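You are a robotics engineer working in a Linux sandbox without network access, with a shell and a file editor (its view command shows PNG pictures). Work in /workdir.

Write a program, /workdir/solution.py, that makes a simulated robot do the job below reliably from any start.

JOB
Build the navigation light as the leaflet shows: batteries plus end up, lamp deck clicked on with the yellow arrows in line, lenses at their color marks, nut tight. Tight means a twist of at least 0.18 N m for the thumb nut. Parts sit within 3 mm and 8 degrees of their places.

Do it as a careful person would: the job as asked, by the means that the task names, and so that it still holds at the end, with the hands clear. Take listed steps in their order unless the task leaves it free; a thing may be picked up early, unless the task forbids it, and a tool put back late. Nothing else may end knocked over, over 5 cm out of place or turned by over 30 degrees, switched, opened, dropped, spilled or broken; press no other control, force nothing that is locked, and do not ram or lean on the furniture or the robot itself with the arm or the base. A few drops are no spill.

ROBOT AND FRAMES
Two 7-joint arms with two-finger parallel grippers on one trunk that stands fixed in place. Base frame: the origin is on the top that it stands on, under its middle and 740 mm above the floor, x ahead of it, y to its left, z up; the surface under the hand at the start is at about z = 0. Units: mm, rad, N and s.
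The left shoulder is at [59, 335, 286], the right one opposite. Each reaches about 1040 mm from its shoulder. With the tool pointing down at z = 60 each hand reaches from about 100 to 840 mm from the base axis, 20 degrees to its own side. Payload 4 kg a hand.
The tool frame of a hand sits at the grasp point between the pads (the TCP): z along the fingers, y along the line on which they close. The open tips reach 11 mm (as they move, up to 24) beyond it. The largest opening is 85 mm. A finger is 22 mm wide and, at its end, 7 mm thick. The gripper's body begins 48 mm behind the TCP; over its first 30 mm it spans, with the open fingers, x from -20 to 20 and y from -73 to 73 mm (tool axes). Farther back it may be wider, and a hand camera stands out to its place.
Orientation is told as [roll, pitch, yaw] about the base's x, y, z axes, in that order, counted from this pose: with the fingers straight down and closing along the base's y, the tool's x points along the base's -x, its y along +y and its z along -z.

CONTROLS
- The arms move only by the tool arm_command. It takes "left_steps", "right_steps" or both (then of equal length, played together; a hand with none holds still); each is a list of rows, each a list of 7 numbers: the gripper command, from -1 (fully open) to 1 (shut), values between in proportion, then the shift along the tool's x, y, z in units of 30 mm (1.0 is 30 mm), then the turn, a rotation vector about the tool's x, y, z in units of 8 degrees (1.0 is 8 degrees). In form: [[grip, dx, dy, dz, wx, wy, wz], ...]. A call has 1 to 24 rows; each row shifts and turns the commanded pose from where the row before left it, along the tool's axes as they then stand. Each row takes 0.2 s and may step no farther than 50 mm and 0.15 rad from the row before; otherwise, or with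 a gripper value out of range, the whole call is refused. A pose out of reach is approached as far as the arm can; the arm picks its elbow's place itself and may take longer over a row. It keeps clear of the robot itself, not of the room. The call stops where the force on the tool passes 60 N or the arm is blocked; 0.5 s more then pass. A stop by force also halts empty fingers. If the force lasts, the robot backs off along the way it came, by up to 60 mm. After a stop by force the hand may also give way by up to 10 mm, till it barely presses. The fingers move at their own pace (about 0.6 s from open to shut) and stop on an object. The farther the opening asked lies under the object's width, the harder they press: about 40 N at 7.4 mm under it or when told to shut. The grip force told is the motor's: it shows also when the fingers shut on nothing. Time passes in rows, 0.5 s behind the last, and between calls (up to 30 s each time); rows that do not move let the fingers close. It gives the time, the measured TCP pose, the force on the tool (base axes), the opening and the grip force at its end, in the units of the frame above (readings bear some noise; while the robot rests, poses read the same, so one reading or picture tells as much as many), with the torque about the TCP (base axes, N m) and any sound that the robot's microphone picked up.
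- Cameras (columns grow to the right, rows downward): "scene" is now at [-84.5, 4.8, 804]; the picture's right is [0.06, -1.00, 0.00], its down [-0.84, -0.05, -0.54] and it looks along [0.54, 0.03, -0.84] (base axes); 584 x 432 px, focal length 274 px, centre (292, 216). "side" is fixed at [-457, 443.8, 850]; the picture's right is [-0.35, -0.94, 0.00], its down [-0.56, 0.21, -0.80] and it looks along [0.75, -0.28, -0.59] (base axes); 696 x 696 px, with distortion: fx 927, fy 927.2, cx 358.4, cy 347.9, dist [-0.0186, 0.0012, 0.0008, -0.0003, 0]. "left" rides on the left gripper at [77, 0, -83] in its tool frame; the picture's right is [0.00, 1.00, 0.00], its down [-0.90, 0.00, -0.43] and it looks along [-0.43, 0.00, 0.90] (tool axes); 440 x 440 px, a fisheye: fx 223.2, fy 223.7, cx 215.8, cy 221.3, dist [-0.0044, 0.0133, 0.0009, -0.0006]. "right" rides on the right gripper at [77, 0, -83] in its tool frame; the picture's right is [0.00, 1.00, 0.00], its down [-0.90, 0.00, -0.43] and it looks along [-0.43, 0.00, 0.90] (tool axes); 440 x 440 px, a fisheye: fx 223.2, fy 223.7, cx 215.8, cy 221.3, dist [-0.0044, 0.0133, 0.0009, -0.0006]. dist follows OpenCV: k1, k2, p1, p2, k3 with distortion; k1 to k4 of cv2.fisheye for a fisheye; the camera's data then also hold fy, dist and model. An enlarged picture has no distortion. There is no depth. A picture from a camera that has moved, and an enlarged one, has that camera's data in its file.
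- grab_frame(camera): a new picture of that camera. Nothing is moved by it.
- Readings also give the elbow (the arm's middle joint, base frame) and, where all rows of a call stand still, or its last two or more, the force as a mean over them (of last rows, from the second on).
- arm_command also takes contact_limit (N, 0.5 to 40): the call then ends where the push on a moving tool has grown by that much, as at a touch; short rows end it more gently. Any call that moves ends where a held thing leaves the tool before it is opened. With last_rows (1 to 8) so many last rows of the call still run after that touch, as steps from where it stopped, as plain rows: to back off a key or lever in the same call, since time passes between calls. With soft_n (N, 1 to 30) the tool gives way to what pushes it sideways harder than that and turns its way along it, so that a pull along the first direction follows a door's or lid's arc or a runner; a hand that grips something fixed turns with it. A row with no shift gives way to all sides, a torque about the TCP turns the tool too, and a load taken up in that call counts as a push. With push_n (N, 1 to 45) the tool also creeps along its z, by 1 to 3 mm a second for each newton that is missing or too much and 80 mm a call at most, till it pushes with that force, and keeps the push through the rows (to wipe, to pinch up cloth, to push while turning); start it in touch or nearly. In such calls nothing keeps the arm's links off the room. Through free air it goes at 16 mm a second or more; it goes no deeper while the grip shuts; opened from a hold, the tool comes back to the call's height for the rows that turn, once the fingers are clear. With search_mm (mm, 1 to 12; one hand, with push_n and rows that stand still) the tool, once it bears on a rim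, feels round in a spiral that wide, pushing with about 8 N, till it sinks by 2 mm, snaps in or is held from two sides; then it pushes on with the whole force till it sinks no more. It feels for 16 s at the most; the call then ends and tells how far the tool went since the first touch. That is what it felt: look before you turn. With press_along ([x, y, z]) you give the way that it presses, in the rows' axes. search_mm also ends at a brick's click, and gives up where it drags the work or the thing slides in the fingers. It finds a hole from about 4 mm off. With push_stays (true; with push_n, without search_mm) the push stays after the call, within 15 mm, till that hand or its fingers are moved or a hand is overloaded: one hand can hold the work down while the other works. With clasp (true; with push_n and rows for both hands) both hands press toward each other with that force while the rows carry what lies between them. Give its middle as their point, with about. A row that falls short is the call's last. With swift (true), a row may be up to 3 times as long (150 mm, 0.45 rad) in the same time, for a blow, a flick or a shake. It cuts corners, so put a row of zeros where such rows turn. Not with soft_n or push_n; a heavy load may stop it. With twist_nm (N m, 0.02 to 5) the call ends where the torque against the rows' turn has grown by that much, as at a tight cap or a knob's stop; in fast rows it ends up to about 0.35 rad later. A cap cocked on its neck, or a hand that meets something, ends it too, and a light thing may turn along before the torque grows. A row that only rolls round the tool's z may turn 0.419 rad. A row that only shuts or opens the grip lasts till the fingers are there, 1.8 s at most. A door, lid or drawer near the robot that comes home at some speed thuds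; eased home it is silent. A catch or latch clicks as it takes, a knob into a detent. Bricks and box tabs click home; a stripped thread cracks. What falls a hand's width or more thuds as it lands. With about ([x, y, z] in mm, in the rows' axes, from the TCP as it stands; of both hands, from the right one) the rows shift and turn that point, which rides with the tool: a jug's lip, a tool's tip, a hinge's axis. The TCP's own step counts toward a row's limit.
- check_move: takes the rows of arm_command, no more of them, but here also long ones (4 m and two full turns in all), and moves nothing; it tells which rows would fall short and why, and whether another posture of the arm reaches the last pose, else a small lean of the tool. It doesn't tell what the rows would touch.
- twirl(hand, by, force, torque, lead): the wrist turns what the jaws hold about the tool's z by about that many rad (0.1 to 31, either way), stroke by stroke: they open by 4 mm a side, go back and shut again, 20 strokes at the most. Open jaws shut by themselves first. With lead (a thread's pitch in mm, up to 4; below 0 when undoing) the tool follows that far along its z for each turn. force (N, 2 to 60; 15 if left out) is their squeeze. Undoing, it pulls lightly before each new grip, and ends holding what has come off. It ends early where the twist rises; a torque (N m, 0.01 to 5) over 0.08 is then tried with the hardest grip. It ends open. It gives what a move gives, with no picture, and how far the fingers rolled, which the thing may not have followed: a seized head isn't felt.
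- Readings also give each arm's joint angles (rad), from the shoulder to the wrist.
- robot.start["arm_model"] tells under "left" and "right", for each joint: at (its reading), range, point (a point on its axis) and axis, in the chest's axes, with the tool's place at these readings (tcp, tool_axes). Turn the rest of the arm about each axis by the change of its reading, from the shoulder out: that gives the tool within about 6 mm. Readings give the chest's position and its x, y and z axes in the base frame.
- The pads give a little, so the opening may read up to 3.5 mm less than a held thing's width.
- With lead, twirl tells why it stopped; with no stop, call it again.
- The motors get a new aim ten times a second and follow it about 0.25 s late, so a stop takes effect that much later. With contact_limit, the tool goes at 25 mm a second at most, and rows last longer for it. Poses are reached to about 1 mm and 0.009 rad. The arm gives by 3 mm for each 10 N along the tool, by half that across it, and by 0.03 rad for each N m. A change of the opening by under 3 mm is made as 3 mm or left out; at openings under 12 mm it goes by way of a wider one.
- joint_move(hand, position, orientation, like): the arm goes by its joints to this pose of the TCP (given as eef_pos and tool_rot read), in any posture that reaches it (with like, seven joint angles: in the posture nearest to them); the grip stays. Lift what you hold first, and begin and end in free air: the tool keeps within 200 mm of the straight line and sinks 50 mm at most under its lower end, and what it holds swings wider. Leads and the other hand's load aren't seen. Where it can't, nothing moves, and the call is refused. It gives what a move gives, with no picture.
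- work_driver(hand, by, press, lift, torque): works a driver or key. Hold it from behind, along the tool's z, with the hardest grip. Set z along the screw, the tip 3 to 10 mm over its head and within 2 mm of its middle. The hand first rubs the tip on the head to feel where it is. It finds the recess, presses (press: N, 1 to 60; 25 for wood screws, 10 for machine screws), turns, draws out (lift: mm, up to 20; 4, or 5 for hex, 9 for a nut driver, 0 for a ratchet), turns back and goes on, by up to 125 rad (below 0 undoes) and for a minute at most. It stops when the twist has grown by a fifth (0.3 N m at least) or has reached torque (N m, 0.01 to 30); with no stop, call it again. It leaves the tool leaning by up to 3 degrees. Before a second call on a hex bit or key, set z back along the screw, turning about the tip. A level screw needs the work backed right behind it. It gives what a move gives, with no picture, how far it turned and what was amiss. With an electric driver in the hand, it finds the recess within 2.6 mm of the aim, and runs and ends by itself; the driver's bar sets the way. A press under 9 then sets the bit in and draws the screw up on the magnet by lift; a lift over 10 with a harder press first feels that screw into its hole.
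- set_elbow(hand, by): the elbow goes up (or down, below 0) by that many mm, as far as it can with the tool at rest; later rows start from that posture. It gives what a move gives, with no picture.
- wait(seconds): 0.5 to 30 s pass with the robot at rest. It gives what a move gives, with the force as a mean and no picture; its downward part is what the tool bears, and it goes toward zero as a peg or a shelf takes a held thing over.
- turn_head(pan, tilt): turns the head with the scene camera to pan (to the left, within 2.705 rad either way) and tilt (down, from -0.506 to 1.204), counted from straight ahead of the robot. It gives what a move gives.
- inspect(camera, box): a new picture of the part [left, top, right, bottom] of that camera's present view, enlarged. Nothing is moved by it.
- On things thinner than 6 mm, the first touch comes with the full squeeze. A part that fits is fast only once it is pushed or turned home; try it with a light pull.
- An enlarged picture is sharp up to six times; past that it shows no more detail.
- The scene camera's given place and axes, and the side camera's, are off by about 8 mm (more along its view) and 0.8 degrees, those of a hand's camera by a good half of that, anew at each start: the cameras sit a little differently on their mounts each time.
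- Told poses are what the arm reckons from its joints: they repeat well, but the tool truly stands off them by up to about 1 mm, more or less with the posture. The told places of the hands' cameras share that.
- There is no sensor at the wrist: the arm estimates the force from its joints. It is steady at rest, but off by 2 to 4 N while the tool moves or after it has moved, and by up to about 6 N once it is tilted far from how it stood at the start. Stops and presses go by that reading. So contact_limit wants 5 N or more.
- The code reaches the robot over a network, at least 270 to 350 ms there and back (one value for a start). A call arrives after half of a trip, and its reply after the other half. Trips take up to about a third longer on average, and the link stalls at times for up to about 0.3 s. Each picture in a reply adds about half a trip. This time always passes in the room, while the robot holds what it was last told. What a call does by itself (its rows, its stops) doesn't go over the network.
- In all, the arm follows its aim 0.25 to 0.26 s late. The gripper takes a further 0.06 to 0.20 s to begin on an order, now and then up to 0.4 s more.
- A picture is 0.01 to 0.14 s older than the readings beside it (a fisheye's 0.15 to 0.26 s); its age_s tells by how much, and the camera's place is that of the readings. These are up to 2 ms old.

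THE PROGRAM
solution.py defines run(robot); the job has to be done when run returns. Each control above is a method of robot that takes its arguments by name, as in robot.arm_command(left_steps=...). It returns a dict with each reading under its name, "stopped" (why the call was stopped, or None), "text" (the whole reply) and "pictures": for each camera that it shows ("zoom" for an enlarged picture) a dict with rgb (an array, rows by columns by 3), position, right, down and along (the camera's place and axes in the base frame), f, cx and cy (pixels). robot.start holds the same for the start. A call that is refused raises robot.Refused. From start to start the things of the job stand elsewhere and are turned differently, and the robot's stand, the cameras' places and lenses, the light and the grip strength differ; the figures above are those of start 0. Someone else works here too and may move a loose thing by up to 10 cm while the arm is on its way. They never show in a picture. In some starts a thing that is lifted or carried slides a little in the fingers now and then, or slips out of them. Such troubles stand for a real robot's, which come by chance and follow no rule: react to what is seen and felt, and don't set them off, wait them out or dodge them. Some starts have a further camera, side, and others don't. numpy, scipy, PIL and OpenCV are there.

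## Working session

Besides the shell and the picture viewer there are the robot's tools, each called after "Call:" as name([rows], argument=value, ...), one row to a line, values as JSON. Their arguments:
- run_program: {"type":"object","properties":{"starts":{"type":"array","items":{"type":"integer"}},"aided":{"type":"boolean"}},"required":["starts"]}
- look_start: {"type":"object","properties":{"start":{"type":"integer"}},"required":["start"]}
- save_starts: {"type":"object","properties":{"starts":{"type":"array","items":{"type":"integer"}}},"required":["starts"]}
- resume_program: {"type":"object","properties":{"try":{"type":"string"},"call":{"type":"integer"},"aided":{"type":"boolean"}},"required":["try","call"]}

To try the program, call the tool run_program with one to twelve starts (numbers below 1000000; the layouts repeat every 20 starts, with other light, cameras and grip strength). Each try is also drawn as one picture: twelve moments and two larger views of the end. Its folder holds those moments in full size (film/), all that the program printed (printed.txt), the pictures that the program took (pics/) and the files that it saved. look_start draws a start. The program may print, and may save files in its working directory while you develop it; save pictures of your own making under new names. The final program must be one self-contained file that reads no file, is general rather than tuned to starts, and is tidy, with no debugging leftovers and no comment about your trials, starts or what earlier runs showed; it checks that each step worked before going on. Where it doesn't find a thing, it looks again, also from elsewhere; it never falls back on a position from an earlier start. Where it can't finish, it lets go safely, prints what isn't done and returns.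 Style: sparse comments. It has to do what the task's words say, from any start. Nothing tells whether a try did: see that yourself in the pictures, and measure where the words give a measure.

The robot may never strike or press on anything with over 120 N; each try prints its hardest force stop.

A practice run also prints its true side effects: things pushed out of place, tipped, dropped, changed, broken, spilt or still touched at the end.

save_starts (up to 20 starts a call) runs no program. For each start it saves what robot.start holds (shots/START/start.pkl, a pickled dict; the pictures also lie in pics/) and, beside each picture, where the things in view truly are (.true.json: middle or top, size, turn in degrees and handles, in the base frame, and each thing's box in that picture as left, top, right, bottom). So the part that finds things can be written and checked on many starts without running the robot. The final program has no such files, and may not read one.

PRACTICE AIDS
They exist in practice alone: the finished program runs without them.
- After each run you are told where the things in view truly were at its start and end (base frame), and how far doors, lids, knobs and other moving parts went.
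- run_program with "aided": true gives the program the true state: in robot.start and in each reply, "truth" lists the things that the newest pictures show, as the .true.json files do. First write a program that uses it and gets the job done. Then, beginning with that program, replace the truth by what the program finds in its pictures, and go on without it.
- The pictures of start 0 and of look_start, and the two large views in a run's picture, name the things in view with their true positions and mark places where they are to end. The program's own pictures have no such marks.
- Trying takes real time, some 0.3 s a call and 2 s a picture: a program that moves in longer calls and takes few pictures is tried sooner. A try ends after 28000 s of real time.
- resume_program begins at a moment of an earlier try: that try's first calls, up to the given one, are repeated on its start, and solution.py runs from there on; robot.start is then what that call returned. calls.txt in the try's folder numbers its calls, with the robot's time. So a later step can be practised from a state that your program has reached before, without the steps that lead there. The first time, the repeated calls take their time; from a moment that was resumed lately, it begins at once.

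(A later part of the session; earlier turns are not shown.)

Call:
run_program(starts=[2], aided=true)

```text
start 2: the program ran to its end; ended at 10 s after 21 calls; force stops 0; side effects: none; picture: runs/002_start2/film.png
truly, at the start (base frame, mm): light base middle [284.0, 115.0, 22.0], turned -40.0 degrees; battery middle [271.0, 216.0, 25.0], turned -79.0 degrees; battery middle [543.0, 392.0, 25.0], turned -130.0 degrees; battery middle [360.0, -2.0, 25.0], turned -171.0 degrees; battery middle [255.0, -87.0, 25.0], turned 13.0 degrees; seal ring middle [444.0, -13.0, 4.0], turned 73.0 degrees; lamp ring middle [296.0, -11.0, 10.0], turned -86.0 degrees; lens segment middle [496.0, 74.0, 18.0], turned 127.0 degrees; lens segment middle [530.0, 224.0, 18.0], turned 38.0 degrees; lens segment middle [490.0, 291.0, 18.0], turned -69.0 degrees; lid middle [285.0, -175.0, 8.0], turned 19.0 degrees; lamp deck middle [167.0, -182.0, 32.0], turned -36.0 degrees; thumb nut middle [426.0, -258.0, 8.0], turned -48.0 degrees; cell block middle [420.0, 168.0, 9.0], turned -90.0 degrees; navigation light leaflet middle [651.0, -92.0, 133.0], turned -92.0 degrees
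truly, at the end (base frame, mm): light base middle [284.0, 115.0, 22.0], turned -40.0 degrees; battery middle [271.0, 216.0, 25.0], turned -79.0 degrees; battery middle [543.0, 392.0, 25.0], turned -130.0 degrees; battery middle [360.0, -2.0, 25.0], turned -171.0 degrees; battery middle [255.0, -87.0, 25.0], turned 13.0 degrees; seal ring middle [444.0, -13.0, 4.0], turned 73.0 degrees; lamp ring middle [296.0, -11.0, 10.0], turned -86.0 degrees; lens segment middle [496.0, 74.0, 18.0], turned 127.0 degrees; lens segment middle [530.0, 224.0, 18.0], turned 38.0 degrees; lens segment middle [490.0, 291.0, 18.0], turned -69.0 degrees; lid middle [285.0, -175.0, 8.0], turned 19.0 degrees; lamp deck middle [167.0, -182.0, 32.0], turned -36.0 degrees; thumb nut middle [426.0, -258.0, 8.0], turned -48.0 degrees; cell block middle [420.0, 168.0, 9.0], turned -90.0 degrees; navigation light leaflet middle [651.0, -92.0, 133.0], turned -92.0 degrees
ze': [63.0, 63.0, 104.0], 'yaw': -36.0, 'tilt': 89, 'foot_top_z': [-6.0, 69.0]}, {'name': 'thumb nut', 'centre': [426.0, -258.0, 8.0], 'size': [26.0, 26.0, 15.0], 'yaw': -48.0, 'tilt': 0, 'foot_top_z': [0.0, 15.0]}, {'name': 'cell block', 'centre': [420.0, 168.0, 9.0], 'size': [160.0, 44.0, 18.0], 'yaw': -90.0, 'tilt': 0, 'foot_top_z': [0.0, 18.0]}, {'name': 'navigation light leaflet', 'centre': [651.0, -92.0, 133.0], 'size': [420.0, 193.0, 265.0], 'yaw': -92.0, 'tilt': 0, 'foot_top_z': [0.0, 265.0]}]
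4.32 times; it has an f, cx and cy of its own
{'position': array([-92.6,   4. , 796.2]), 'right': array([ 0.0601, -0.9982,  0.    ]), 'down': array([-0.8921, -0.0537, -0.4487]), 'along': array([ 0.4479,  0.027 , -0.8937]), 'f': 993.3, 'cx': 214.2, 'cy': 630.7, 'age_s': 0.119} (432, 584, 3)
704 is not a number from 0 to 696
704 is not a number from 0 to 696
4.15 times; it has an f, cx and cy of its own
{'position': array([ 359.5, -146. ,  397.7]), 'right': array([-1.3e-03,  1.0e+00,  8.0e-04]), 'down': array([9.029e-01, 8.000e-04, 4.299e-01]), 'along': array([ 0.4299,  0.0013, -0.9029]), 'f': 926.3, 'cx': 291.4, 'cy': 315.9, 'age_s': 0.211} (440, 440, 3)
clock: 10.0
left_eef_pos: [491.8, 231.7, 261.7]
left_tool_rot: [0.0, 0.0, 0.002]
left_ft_force: [-0.3, 0.0, 0.1]
left_mean force: [-0.25, -0.05, 0.11]
left_torque: [0.0, -0.05, -0.01]
left_grip_width: 85.3
left_grip_force: 0.1
left_joint angles: [-0.346, 0.501, -0.88, 1.543, 0.396, 1.286, 2.553]
left_elbow: [243.9, 404.0, 657.0]
right_eef_pos: [436.2, -145.9, 313.9]
right_tool_rot: [0.0, 0.0, 0.0]
right_ft_force: [-0.1, 0.2, 0.1]
right_mean force: [-0.14, 0.14, 0.07]
right_torque: [-0.1, 0.03, -0.02]
right_grip_width: 85.3
right_grip_force: 0.1
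right_joint angles: [-0.065, 0.353, -0.733, 1.501, 0.239, 1.377, 2.457]
right_elbow: [201.0, -345.9, 682.0]
right joints allow a turn about the tool's z of: [5.934, -1.396]
chest position: [0.0, -0.1, 285.9]
chest axes: [[1.0, 0.0, 0.0], [0.0, 1.0, 0.0], [0.0, 0.0, 1.0]]
head pan, tilt: [0.059, 1.105]
['stopped', 'text', 'clock', 'left_eef_pos', 'left_tool_rot', 'left_ft_force', 'left_mean force', 'left_torque', 'left_grip_width', 'left_grip_force', 'left_joint angles', 'left_elbow', 'right_eef_pos', 'right_tool_rot', 'right_ft_force', 'right_mean force', 'right_torque', 'right_grip_width', 'right_grip_force', 'right_joint angles', 'right_elbow', "right joints allow a turn about the tool's z of", 'chest position', 'chest axes', 'head pan, tilt', 'truth', 'pictures'] []
```

```bash
cd /workdir; ls runs/002_start2 runs/002_start2/pics; cat runs/002_start2/calls.txt | head -30; head -c 600 runs/002_start2/printed.txt
cat > mont.py <<'EOF'
import sys,cv2,numpy as np,os
def mont(files,out,cols=4,w=480,label=True):
    ims=[]
    for f in files:
        im=cv2.imread(f) if isinstance(f,str) else f
        h=int(im.shape[0]*w/im.shape[1]); im=cv2.resize(im,(w,h),interpolation=cv2.INTER_AREA if w<im.shape[1] else cv2.INTER_CUBIC)
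        if label and isinstance(f,str): cv2.putText(im,os.path.basename(f)[:-4],(4,16),0,0.5,(0,255,255),1)
        ims.append(im)
    H=max(i.shape[0] for i in ims)
    ims=[np.pad(i,((0,H-i.shape[0]),(0,0),(0,0))) for i in ims]
    while len(ims)%cols: ims.append(np.zeros_like(ims[0]))
    cv2.imwrite(out,np.vstack([np.hstack(ims[i:i+cols]) for i in range(0,len(ims),cols)]))
if __name__=='__main__':
    mont(sys.argv[3:],'m.png',int(sys.argv[1]),int(sys.argv[2]))
EOF
python3 mont.py 5 380 runs/002_start2/pics/*zoom*.png
```

```text
runs/002_start2:
calls.txt
film
film.png
pics
printed.txt
solution.py

runs/002_start2/pics:
000_left.json
000_left.png
000_right.json
000_right.png
000_scene.json
000_scene.png
000_side.json
000_side.png
001_zoom.json
001_zoom.png
002_zoom.json
002_zoom.png
003_zoom.json
003_zoom.png
004_zoom.json
004_zoom.png
005_zoom.json
005_zoom.png
006_zoom.json
006_zoom.png
007_zoom.json
007_zoom.png
008_zoom.json
008_zoom.png
009_zoom.json
009_zoom.png
010_zoom.json
010_zoom.png
011_zoom.json
011_zoom.png
012_zoom.json
012_zoom.png
014_zoom.json
014_zoom.png
015_zoom.json
015_zoom.png
016_zoom.json
016_zoom.png
017_zoom.json
017_zoom.png
018_zoom.json
018_zoom.png
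019_zoom.json
019_zoom.png
1 0.2 s inspect
2 0.7 s inspect
3 1.1 s inspect
4 1.6 s inspect
5 2.1 s inspect
6 2.5 s inspect
7 3.0 s inspect
8 3.5 s inspect
9 4.0 s inspect
10 4.4 s inspect
11 4.9 s inspect
12 5.4 s inspect
13 5.8 s inspect
14 6.3 s inspect
15 6.8 s inspect
16 7.3 s inspect
17 7.7 s inspect
18 8.8 s inspect
19 10.0 s arm_command
[{'name': 'light base', 'centre': [284.0, 115.0, 22.0], 'size': [100.0, 100.0, 44.0], 'yaw': -40.0, 'tilt': 0, 'foot_top_z': [0.0, 44.0]}, {'name': 'battery', 'centre': [271.0, 216.0, 25.0], 'size': [14.0, 14.0, 50.0], 'yaw': -79.0, 'tilt': 0, 'foot_top_z': [0.0, 50.0]}, {'name': 'battery', 'centre': [543.0, 392.0, 25.0], 'size': [14.0, 14.0, 50.0], 'yaw': -130.0, 'tilt': 0, 'foot_top_z': [0.0, 50.0]}, {'name': 'battery', 'centre': [360.0, -2.0, 25.0], 'size': [14.0, 14.0, 50.0], 'yaw': -171.0, 'tilt': 0, 'foot_top_z': [0.0, 50.0]}, {'name': 'battery', 'centre': [255.0, -87.0, 25.0], 'size': [
```

View /workdir/m.png

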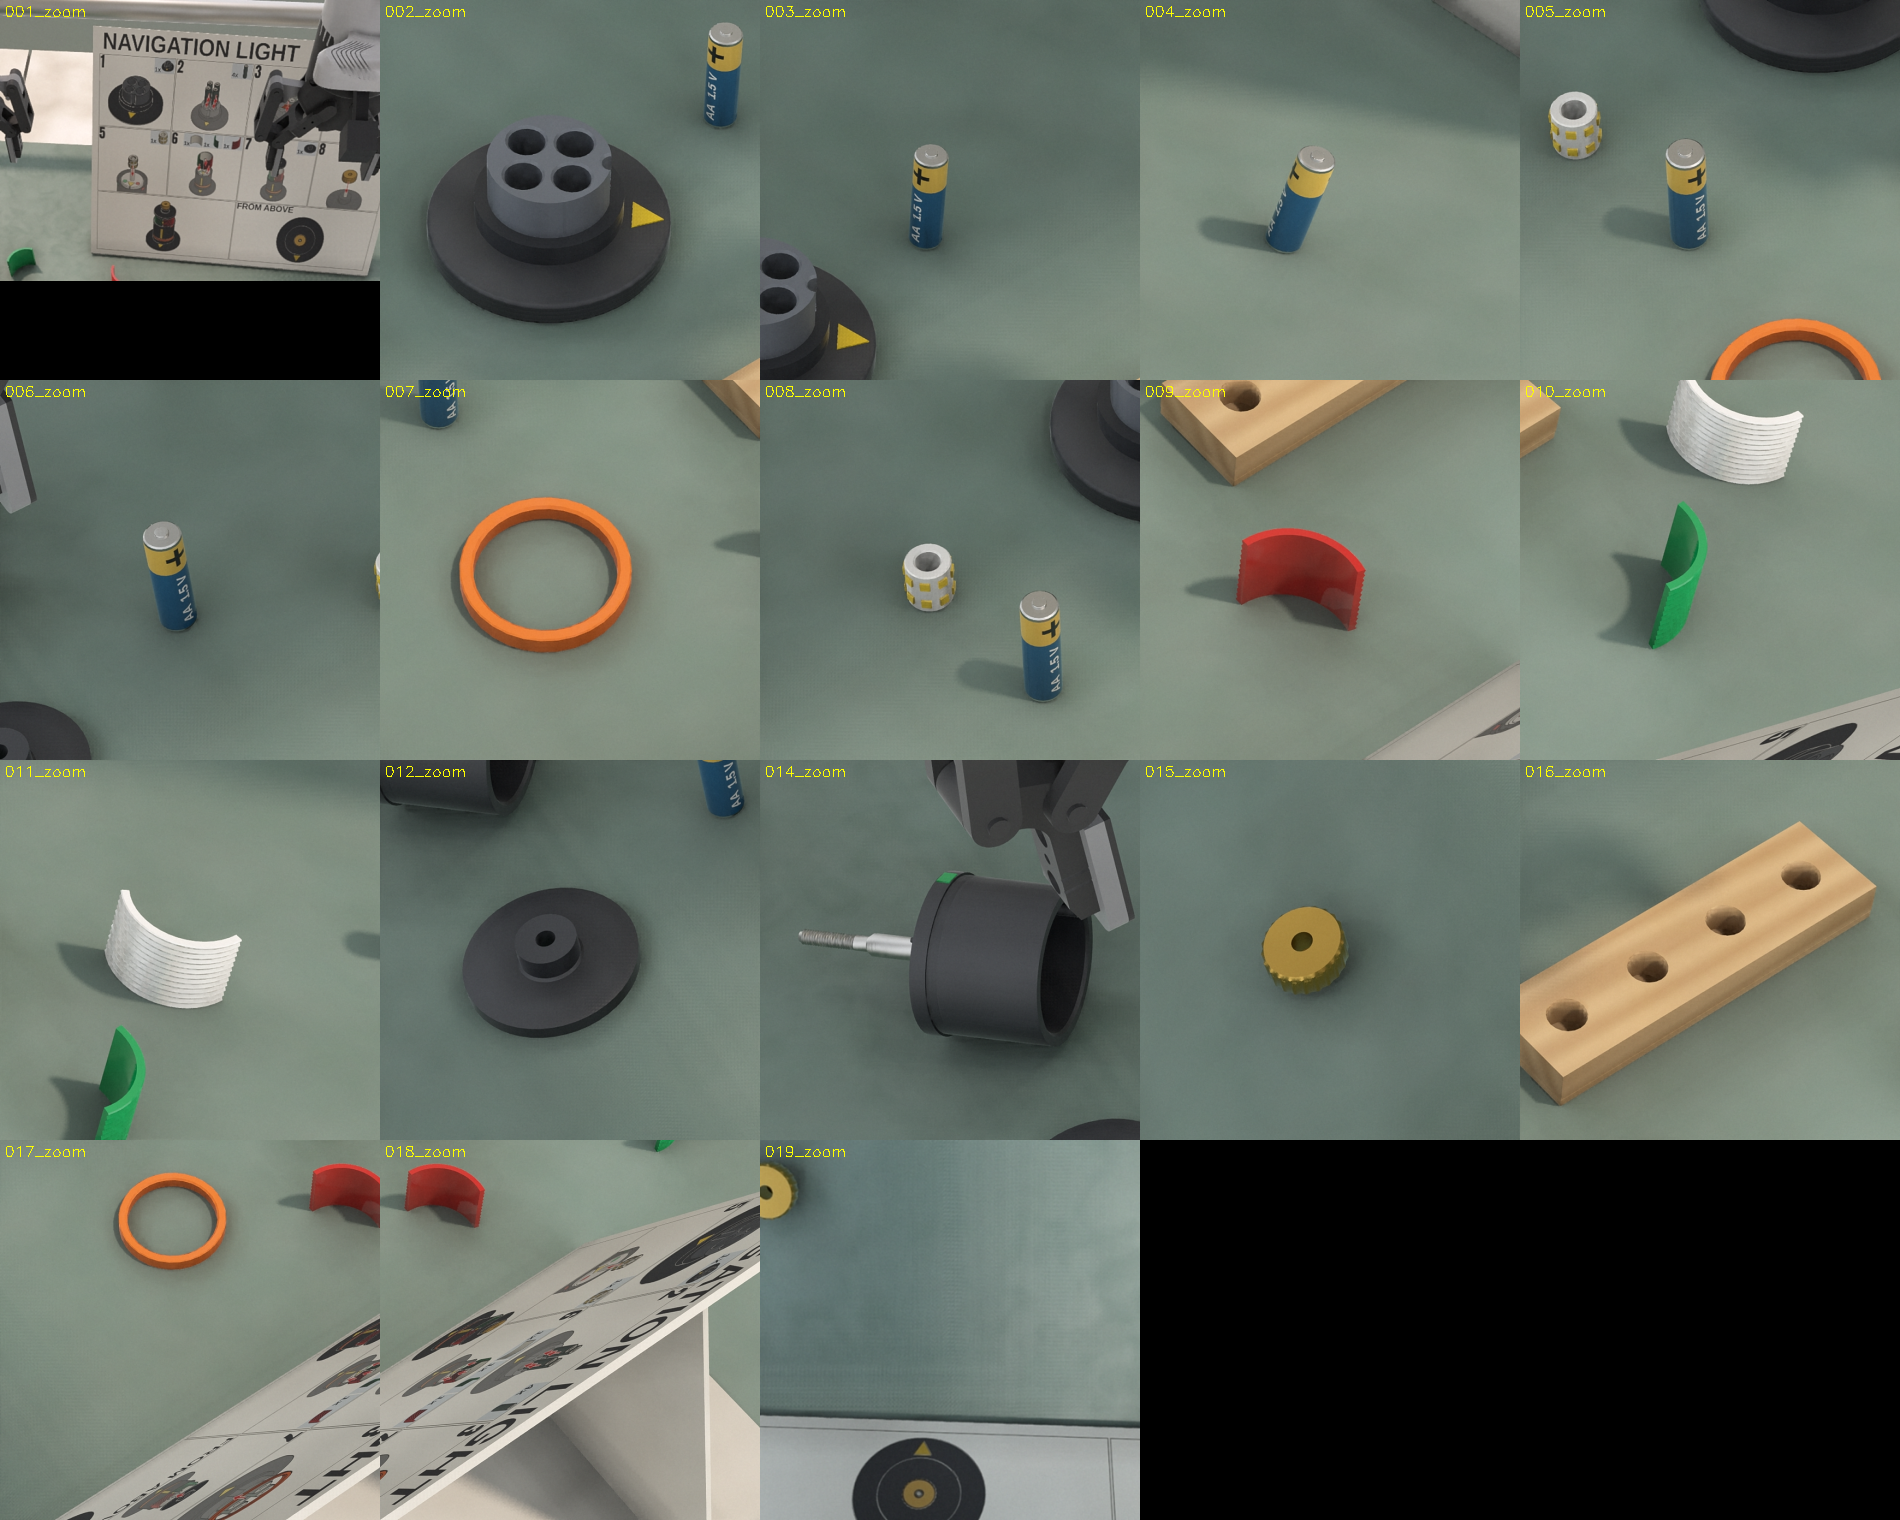

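```bash
mkdir -p /workdir/dev; cd /workdir; cat > dev/xlib.py <<'EOF'
import numpy as np, cv2, json, pickle, time
from scipy.spatial.transform import Rotation as Rot
R0=np.diag([-1.,1,-1])
def Rz(a): return Rot.from_rotvec([0,0,a]).as_matrix()
def Ry(a): return Rot.from_rotvec([0,a,0]).as_matrix()
def Rx(a): return Rot.from_rotvec([a,0,0]).as_matrix()
def rpy2R(r): return Rot.from_euler('xyz',r).as_matrix()@R0
def R2rpy(R): return Rot.from_matrix(R@R0).as_euler('xyz')
def down(yaw=0,pitch=0): return Rz(yaw)@Ry(pitch)@R0
D=np.pi/180
def proj(p,P):
    d=np.array(P,float)-p['position']
    x,y,z=d@p['right'],d@p['down'],d@p['along']
    if p.get('model')=='fisheye':
        r=np.hypot(x,y);th=np.arctan2(r,z);k=p['dist']
        td=th*(1+k[0]*th**2+k[1]*th**4+k[2]*th**6+k[3]*th**8)
        return p['cx']+p['f']*td*x/r,p['cy']+p['fy']*td*y/r
    return p['cx']+p['f']*x/z,p['cy']+p['f']*y/z
class X:
    def __init__(s,robot):
        s.r=robot; s.st=dict(robot.start); s.g={'left':-1,'right':-1}; s.truth=robot.start.get('truth')
        s.cam={}
        for h in ('left','right'):
            w=s.st[h+'_grip_width']
            if s.st[h+'_grip_force']>5: s.g[h]=1
            else: s.g[h]=float(np.clip(1-2*w/85,-1,1))
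    def up(s,r):
        s.st.update(r); s.last=r
        return r
    def pose(s,h): return np.array(s.st[h+'_eef_pos']),rpy2R(s.st[h+'_tool_rot'])
    def rows(s,h,p,R=None,step=40,rstep=0.13,g=None,frm=None):
        p0,Ra=frm or s.pose(h)
        if R is None: R=Ra
        if g is not None: s.g[h]=g
        rv=Rot.from_matrix(Ra.T@R).as_rotvec(); d=np.array(p,float)-p0
        n=max(1,int(np.ceil(max(np.linalg.norm(d)/step,np.linalg.norm(rv)/rstep))))
        out=[]
        for i in range(n):
            Ri=Ra@Rot.from_rotvec(rv*i/n).as_matrix()
            out.append([s.g[h],*(Ri.T@d/n/30),*(rv/n/(8*D))])
        return [[float(v) for v in r] for r in out]
    def go(s,h,p,R=None,step=40,rstep=0.13,g=None,say=True,**kw):
        rows=s.rows(h,p,R,step,rstep,g)
        for i in range(0,len(rows),24):
            r=s.up(s.r.arm_command(**{h+'_steps':rows[i:i+24]},**kw))
            if r['stopped']: break
        if say: s.say(h,'go %s'%np.round(p,1))
        return r
    def cmd(s,h,rows,tag='cmd',**kw):
        r=s.up(s.r.arm_command(**{h+'_steps':[[float(v) for v in q] for q in rows]},**kw)); s.say(h,tag); return r
    def grip(s,h,w):
        s.g[h]=float(np.clip(1-2*w/85,-1,1))
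        return s.cmd(h,[[s.g[h],0,0,0,0,0,0]],'grip %g'%w)
    def jm(s,h,p,R,**kw):
        r=s.up(s.r.joint_move(hand=h,position=[float(v) for v in p],orientation=[float(v) for v in R2rpy(R)],**kw)); s.say(h,'jm'); return r
    def say(s,h,tag=''):
        t=s.st
        extra=[l for l in s.last['text'].split('\n') if not l.startswith(('left','right','chest','head','clock'))]
        print(f"[{t['clock']}] {h[0]} {tag}: p{t[h+'_eef_pos']} r{t[h+'_tool_rot']} F{t[h+'_ft_force']} T{t[h+'_torque']} w{t[h+'_grip_width']} gf{t[h+'_grip_force']}",s.last['stopped'] or '',' | '.join(extra))
    def fish(s,h):
        p,R=s.pose(h)
        return dict(position=p+R@np.array([77,0,-83.]),right=R@np.array([0,1.,0]),down=R@np.array([-.9026,0,-.4305]),along=R@np.array([-.4305,0,.9026]),model='fisheye',**{k:s.intr[h][k] for k in('f','fy','cx','cy','dist')})
    def getintr(s):
        s.intr={h:s.r.start['pictures'][h] if h in s.r.start.get('pictures',{}) else s.r.grab_frame(camera=h)['pictures'][h] for h in('left','right')}
    def zoom(s,h,P,half):
        c=s.fish(h) if h in('left','right') else s.cam[h]
        u,v=proj(c,P); W=440 if h in('left','right') else None
        if W: H=W
        else: H,W=c['rgb'].shape[:2]
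        hy=half*H/W
        u=np.clip(u,half,W-half); v=np.clip(v,hy,H-hy)
        r=s.r.inspect(camera=h,box=[int(u-half),int(v-hy),int(u+half),int(v+hy)])
        if 'truth' in r: s.truth=r['truth']
        return r['pictures']['zoom']
    def thing(s,name): return [t for t in s.r.start['truth'] if t['name']==name]
def campose(target,dist,az,el_from_vertical=25.5*D):
    """tool pose putting the camera at dist from target, looking along azimuth az, tilted from vertical"""
    R=down(az,-(el_from_vertical-25.5*D))
    along=R@np.array([-.4305,0,.9026])
    c=np.array(target,float)-dist*along
    return c-R@np.array([77,0,-83.]),R
EOF
cat > dev/x1.py <<'EOF'
def run(robot):
    x=X(robot); x.getintr()
    t0=time.time()
    h='right'
    p,R=campose([630,-92,140],300,0,55*D)
    x.go(h,p,R)
    r=robot.grab_frame(camera=h)
    for v in (130,220,310):
      for u in (90,175,260,345):
        robot.inspect(camera=h,box=[u-55,v-55,u+55,v+55])
    print(time.time()-t0)
    d=x.thing('lamp deck')[0]['centre']
    for az,el in ((0,5),(-36+180-360+90,40),(-36+180-360+150,50)):
        p,R=campose(d,220,az*D,el*D)
        try:
            x.jm(h,p,R)
            x.zoom(h,d,70)
        except robot.Refused as e: print(e)
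    h='left'
    d=x.thing('light base')[0]['centre']
    for az,el in ((0,0),(0,30),(-40,50)):
        p,R=campose(d,200,az*D,el*D)
        x.go(h,p,R); x.zoom(h,d,65)
EOF
cat dev/xlib.py dev/x1.py > solution.py
```

```text
(no output)
```

Call:
run_program(starts=[2], aided=true)

```text
start 2: the program ran to its end; ended at 28 s after 26 calls; force stops 0; side effects: none; picture: runs/003_start2/film.png
truly, at the start (base frame, mm): light base middle [284.0, 115.0, 22.0], turned -40.0 degrees; battery middle [271.0, 216.0, 25.0], turned -79.0 degrees; battery middle [543.0, 392.0, 25.0], turned -130.0 degrees; battery middle [360.0, -2.0, 25.0], turned -171.0 degrees; battery middle [255.0, -87.0, 25.0], turned 13.0 degrees; seal ring middle [444.0, -13.0, 4.0], turned 73.0 degrees; lamp ring middle [296.0, -11.0, 10.0], turned -86.0 degrees; lens segment middle [496.0, 74.0, 18.0], turned 127.0 degrees; lens segment middle [530.0, 224.0, 18.0], turned 38.0 degrees; lens segment middle [490.0, 291.0, 18.0], turned -69.0 degrees; lid middle [285.0, -175.0, 8.0], turned 19.0 degrees; lamp deck middle [167.0, -182.0, 32.0], turned -36.0 degrees; thumb nut middle [426.0, -258.0, 8.0], turned -48.0 degrees; cell block middle [420.0, 168.0, 9.0], turned -90.0 degrees; navigation light leaflet middle [651.0, -92.0, 133.0], turned -92.0 degrees
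truly, at the end (base frame, mm): light base middle [284.0, 115.0, 22.0], turned -40.0 degrees; battery middle [271.0, 216.0, 25.0], turned -79.0 degrees; battery middle [543.0, 392.0, 25.0], turned -130.0 degrees; battery middle [360.0, -2.0, 25.0], turned -171.0 degrees; battery middle [255.0, -87.0, 25.0], turned 13.0 degrees; seal ring middle [444.0, -13.0, 4.0], turned 73.0 degrees; lamp ring middle [296.0, -11.0, 10.0], turned -86.0 degrees; lens segment middle [496.0, 74.0, 18.0], turned 127.0 degrees; lens segment middle [530.0, 224.0, 18.0], turned 38.0 degrees; lens segment middle [490.0, 291.0, 18.0], turned -69.0 degrees; lid middle [285.0, -175.0, 8.0], turned 19.0 degrees; lamp deck middle [167.0, -182.0, 32.0], turned -36.0 degrees; thumb nut middle [426.0, -258.0, 8.0], turned -48.0 degrees; cell block middle [420.0, 168.0, 9.0], turned -90.0 degrees; navigation light leaflet middle [651.0, -92.0, 133.0], turned -92.0 degrees
[1.5] r go [492.1 -92.  277.8]: p[492.3, -91.2, 277.8] r[-0.003, -0.512, -0.001] F[0.8, -1.5, 0.0] T[0.06, -0.01, 0.17] w85.3 gf0.1  
11.453662395477295
[10.4] r jm: p[190.8, -181.9, 146.6] r[0.002, 0.356, 0.004] F[1.6, 0.6, 0.5] T[-0.17, 0.48, 0.24] w85.3 gf0.1  
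[17.9] r jm: p[193.9, -144.6, 139.6] r[-0.002, -0.251, -2.197] F[0.4, -0.9, -1.3] T[-0.01, 0.08, 0.28] w85.3 gf0.1  
[20.3] r jm: p[141.0, -123.3, 130.0] r[0.0, -0.431, -1.147] F[0.2, -0.9, -0.6] T[0.01, -0.01, 0.17] w85.3 gf0.1  
[23.1] l go [317.8 115.  113.9]: p[317.0, 114.7, 113.8] r[0.005, 0.445, 0.002] F[-0.9, 1.2, 0.1] T[0.14, -0.45, -0.08] w85.3 gf0.1  
[25.4] l go [267.3 115.  118.5]: p[267.8, 116.4, 118.5] r[-0.002, -0.08, 0.0] F[-0.8, -0.7, -0.8] T[0.43, -0.27, 0.03] w85.3 gf0.0  
[27.7] l go [246.7 146.3 107. ]: p[255.9, 132.0, 113.1] r[-0.032, -0.269, -0.375] F[-1.8, 0.1, 1.1] T[0.26, -0.45, 0.1] w85.3 gf0.2
```

```bash
cd /workdir; ls runs/003_start2/pics/*.png; python3 -c "
import cv2,glob,json,numpy as np
# rectify leaflet: warp all zooms into one virtual pinhole
fs=sorted(glob.glob('runs/003_start2/pics/*zoom.png'))[:12]
c0=json.load(open(fs[5][:-3]+'json'))
f=1250;W,H=1900,1500
base=json.load(open(sorted(glob.glob('runs/003_start2/pics/*right.json'))[1]))
Rv=np.array([base['right'],base['down'],base['along']]); Rv=np.diag([-1,-1,1])@Rv
out=np.zeros((H,W,3),np.uint8)
for fn in fs:
    c=json.load(open(fn[:-3]+'json')); im=cv2.imread(fn)
    R=np.array([c['right'],c['down'],c['along']]);K=np.array([[c['f'],0,c['cx']],[0,c['f'],c['cy']],[0,0,1]])
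    Kv=np.array([[f,0,W/2],[0,f,H/2],[0,0,1]])
    Hm=Kv@Rv@R.T@np.linalg.inv(K)
    w=cv2.warpPerspective(im,Hm,(W,H),flags=cv2.INTER_CUBIC);m=cv2.warpPerspective(np.ones(im.shape[:2],np.uint8),Hm,(W,H),flags=cv2.INTER_NEAREST)
    m=cv2.erode(m,np.ones((5,5)))
    out[m>0]=w[m>0]
cv2.imwrite('m.png',out)
"; python3 -c "
import glob,mont
mont.mont(sorted(glob.glob('runs/003_start2/pics/*zoom.png'))[12:],'m2.png',3,600)"
```

```text
runs/003_start2/pics/000_left.png
runs/003_start2/pics/000_right.png
runs/003_start2/pics/000_scene.png
runs/003_start2/pics/000_side.png
runs/003_start2/pics/002_right.png
runs/003_start2/pics/003_zoom.png
runs/003_start2/pics/004_zoom.png
runs/003_start2/pics/005_zoom.png
runs/003_start2/pics/006_zoom.png
runs/003_start2/pics/007_zoom.png
runs/003_start2/pics/008_zoom.png
runs/003_start2/pics/009_zoom.png
runs/003_start2/pics/011_zoom.png
runs/003_start2/pics/012_zoom.png
runs/003_start2/pics/013_zoom.png
runs/003_start2/pics/014_zoom.png
runs/003_start2/pics/015_zoom.png
runs/003_start2/pics/018_zoom.png
runs/003_start2/pics/021_zoom.png
runs/003_start2/pics/023_zoom.png
runs/003_start2/pics/026_zoom.png
runs/003_start2/pics/028_zoom.png
runs/003_start2/pics/030_zoom.png
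```

View /workdir/m.png

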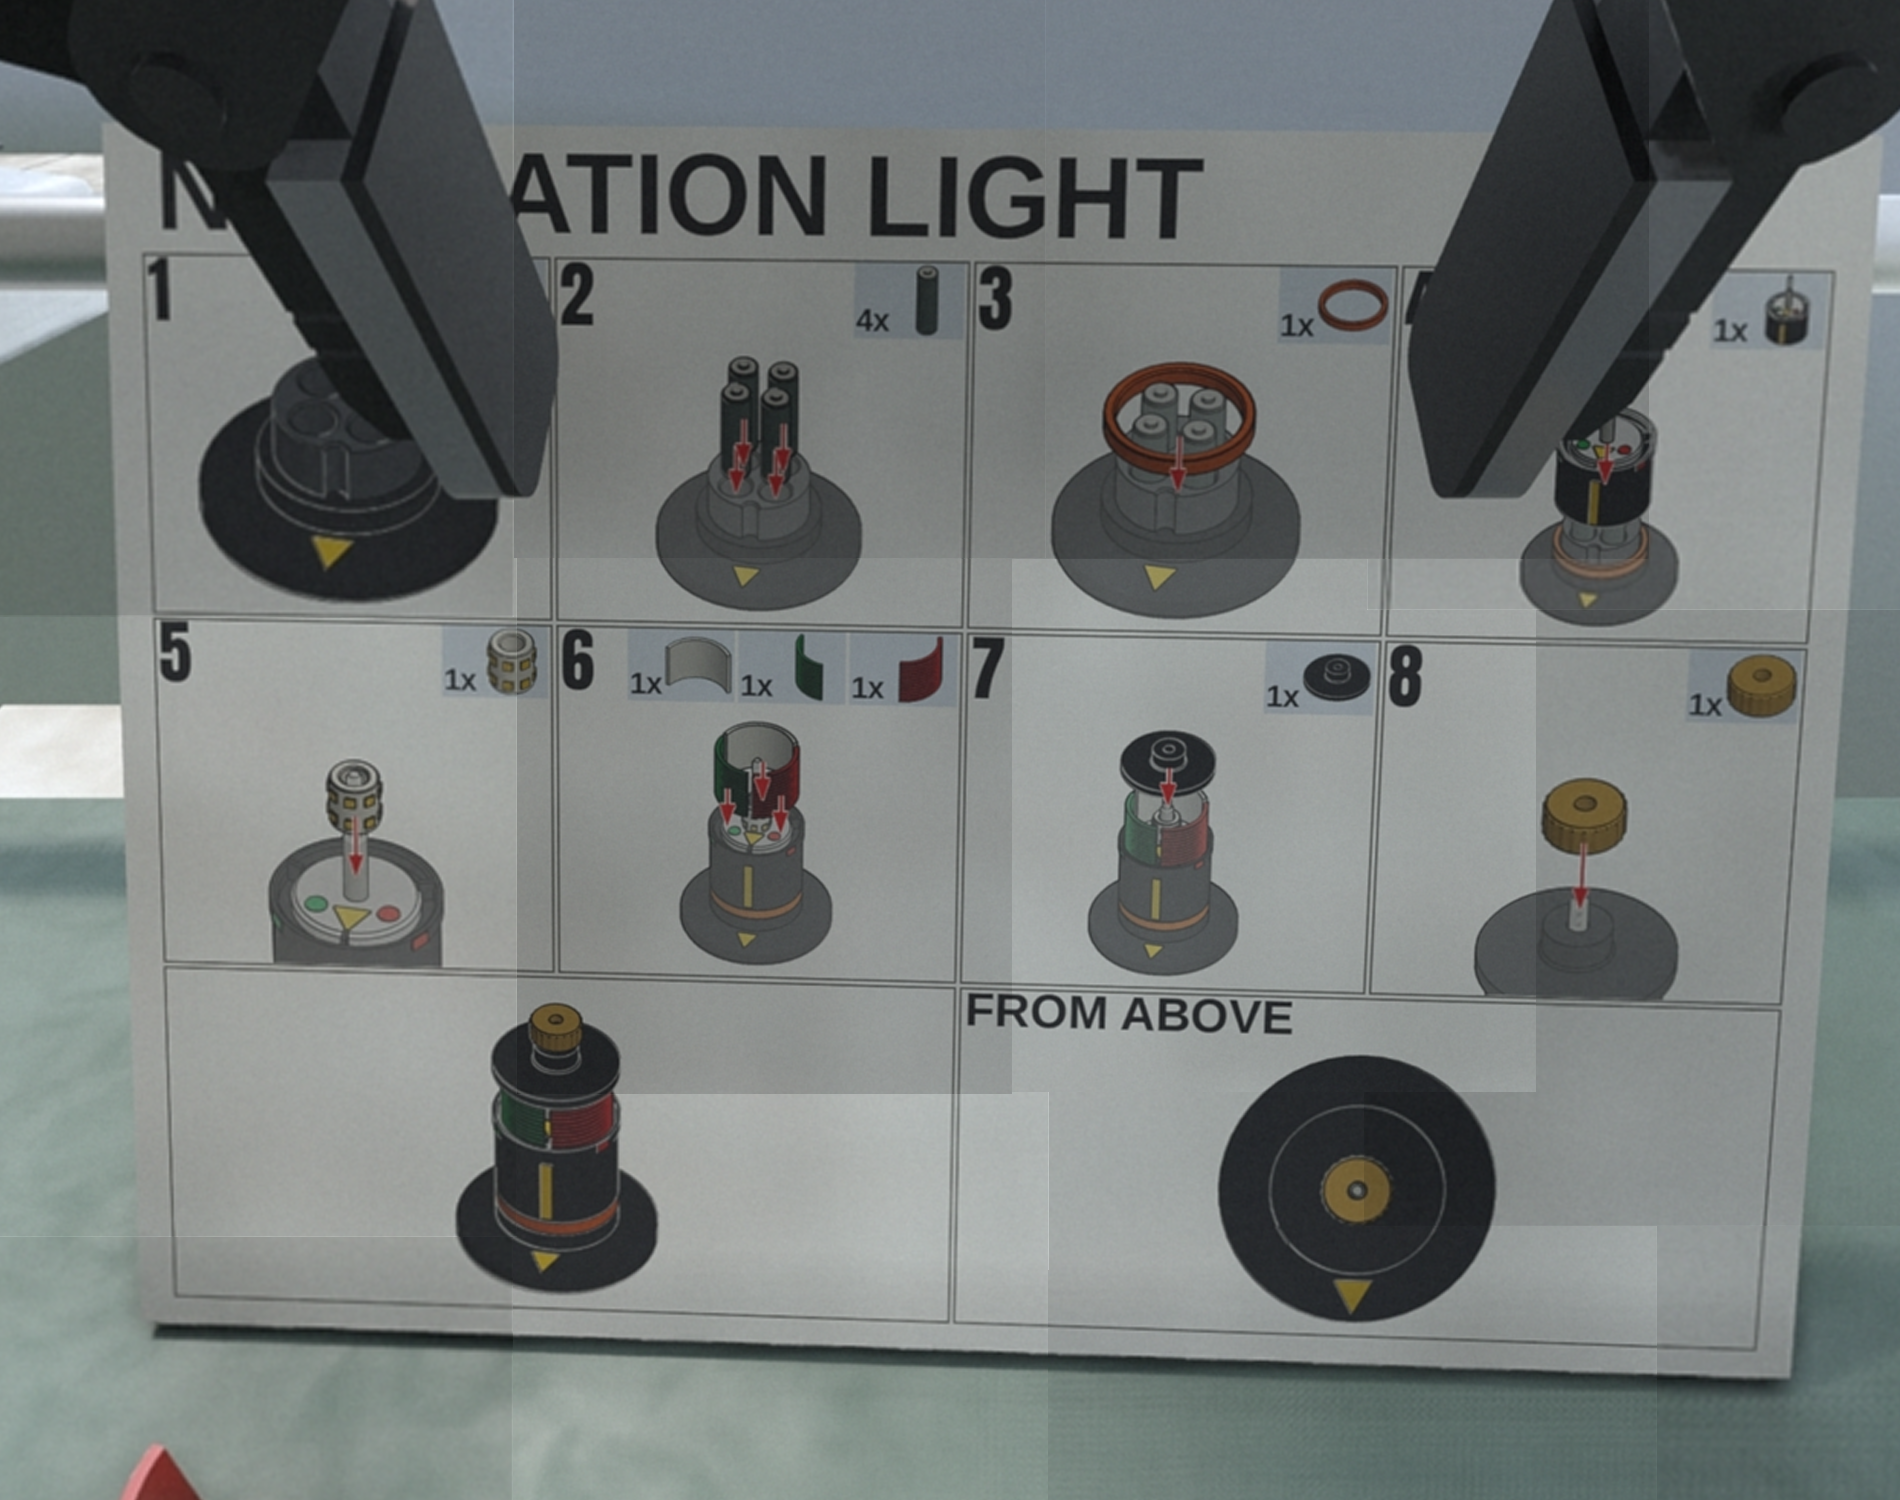

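View /workdir/m2.png

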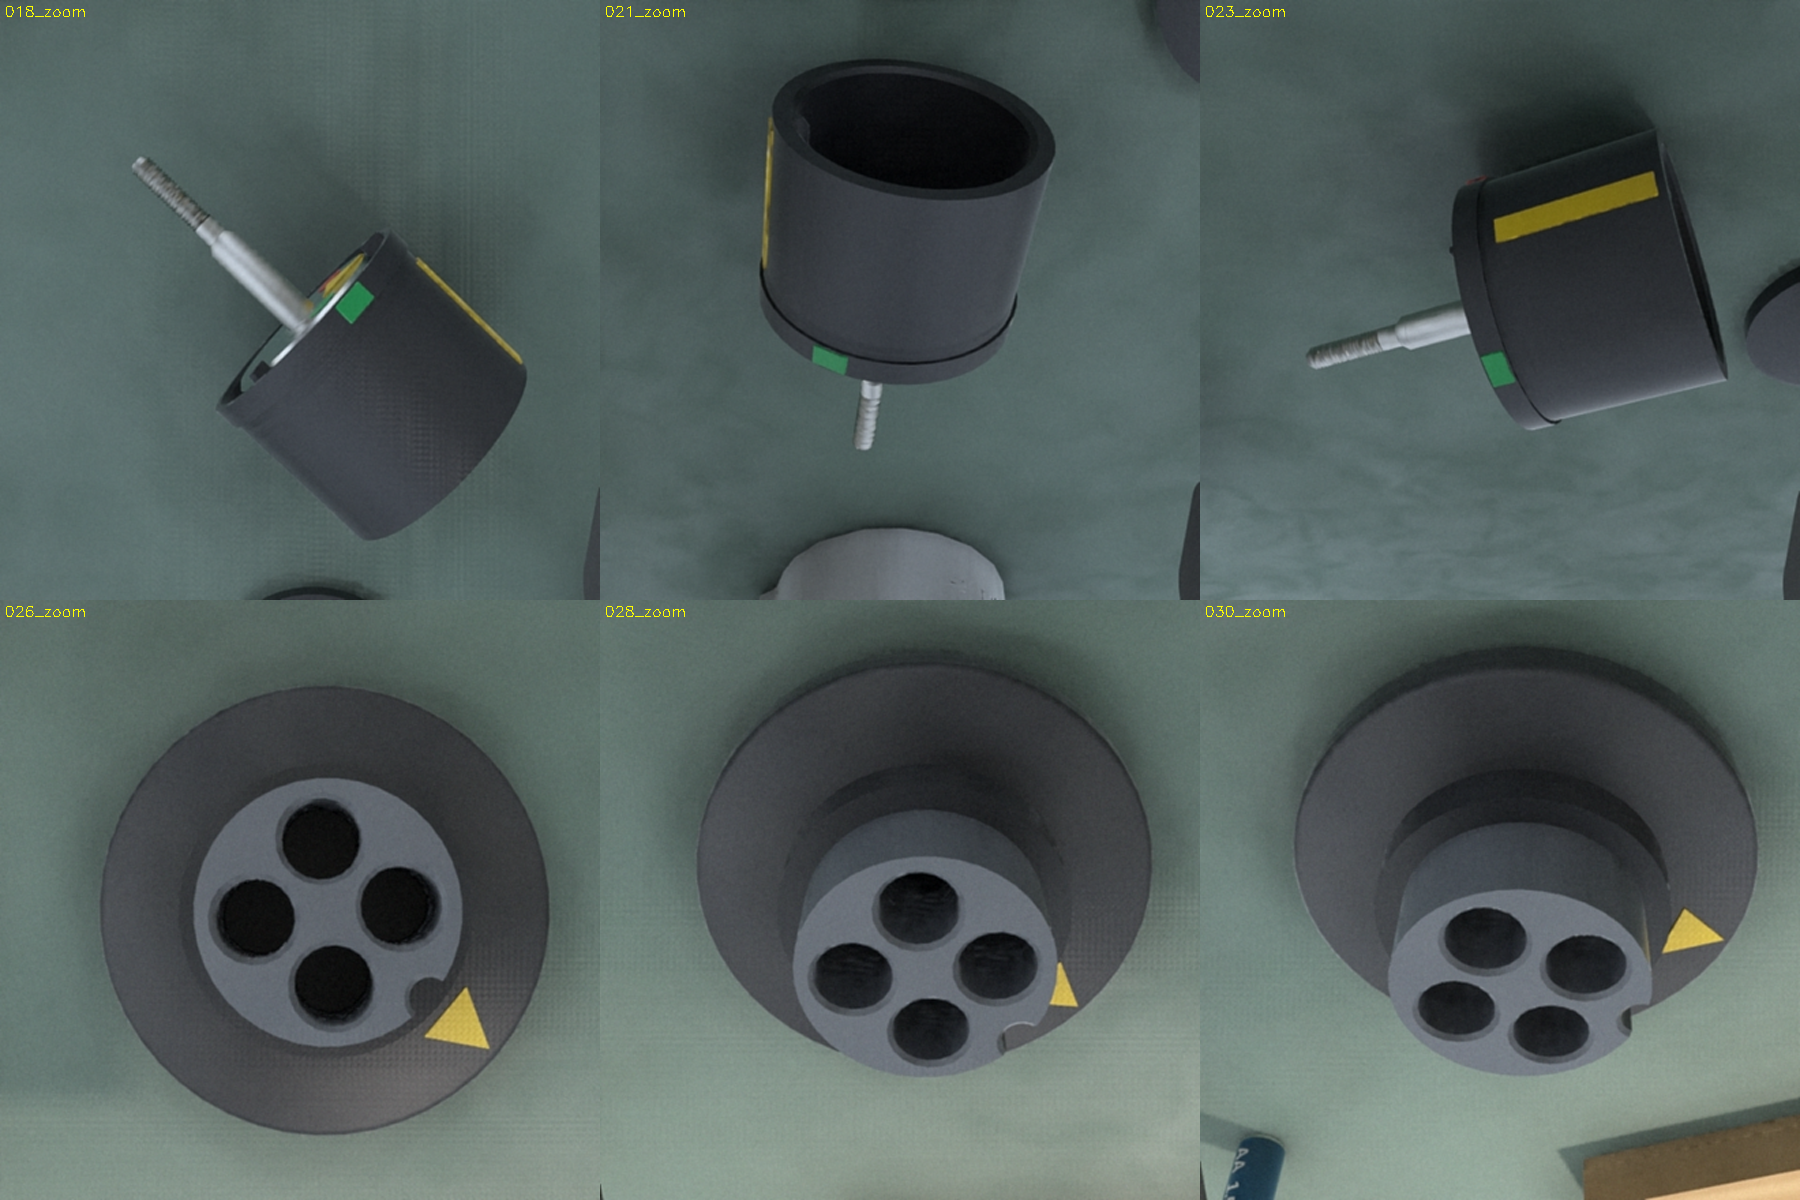

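```bash
cd /workdir; python3 -c "
import mont
mont.mont([f'shots/{s}/pics/000_scene.png' for s in (1,3,5,9,12,14)]+[f'shots/{s}/pics/000_side.png' for s in (1,5,14)],'m.png',3,584)"
```

```text
(no output)
```

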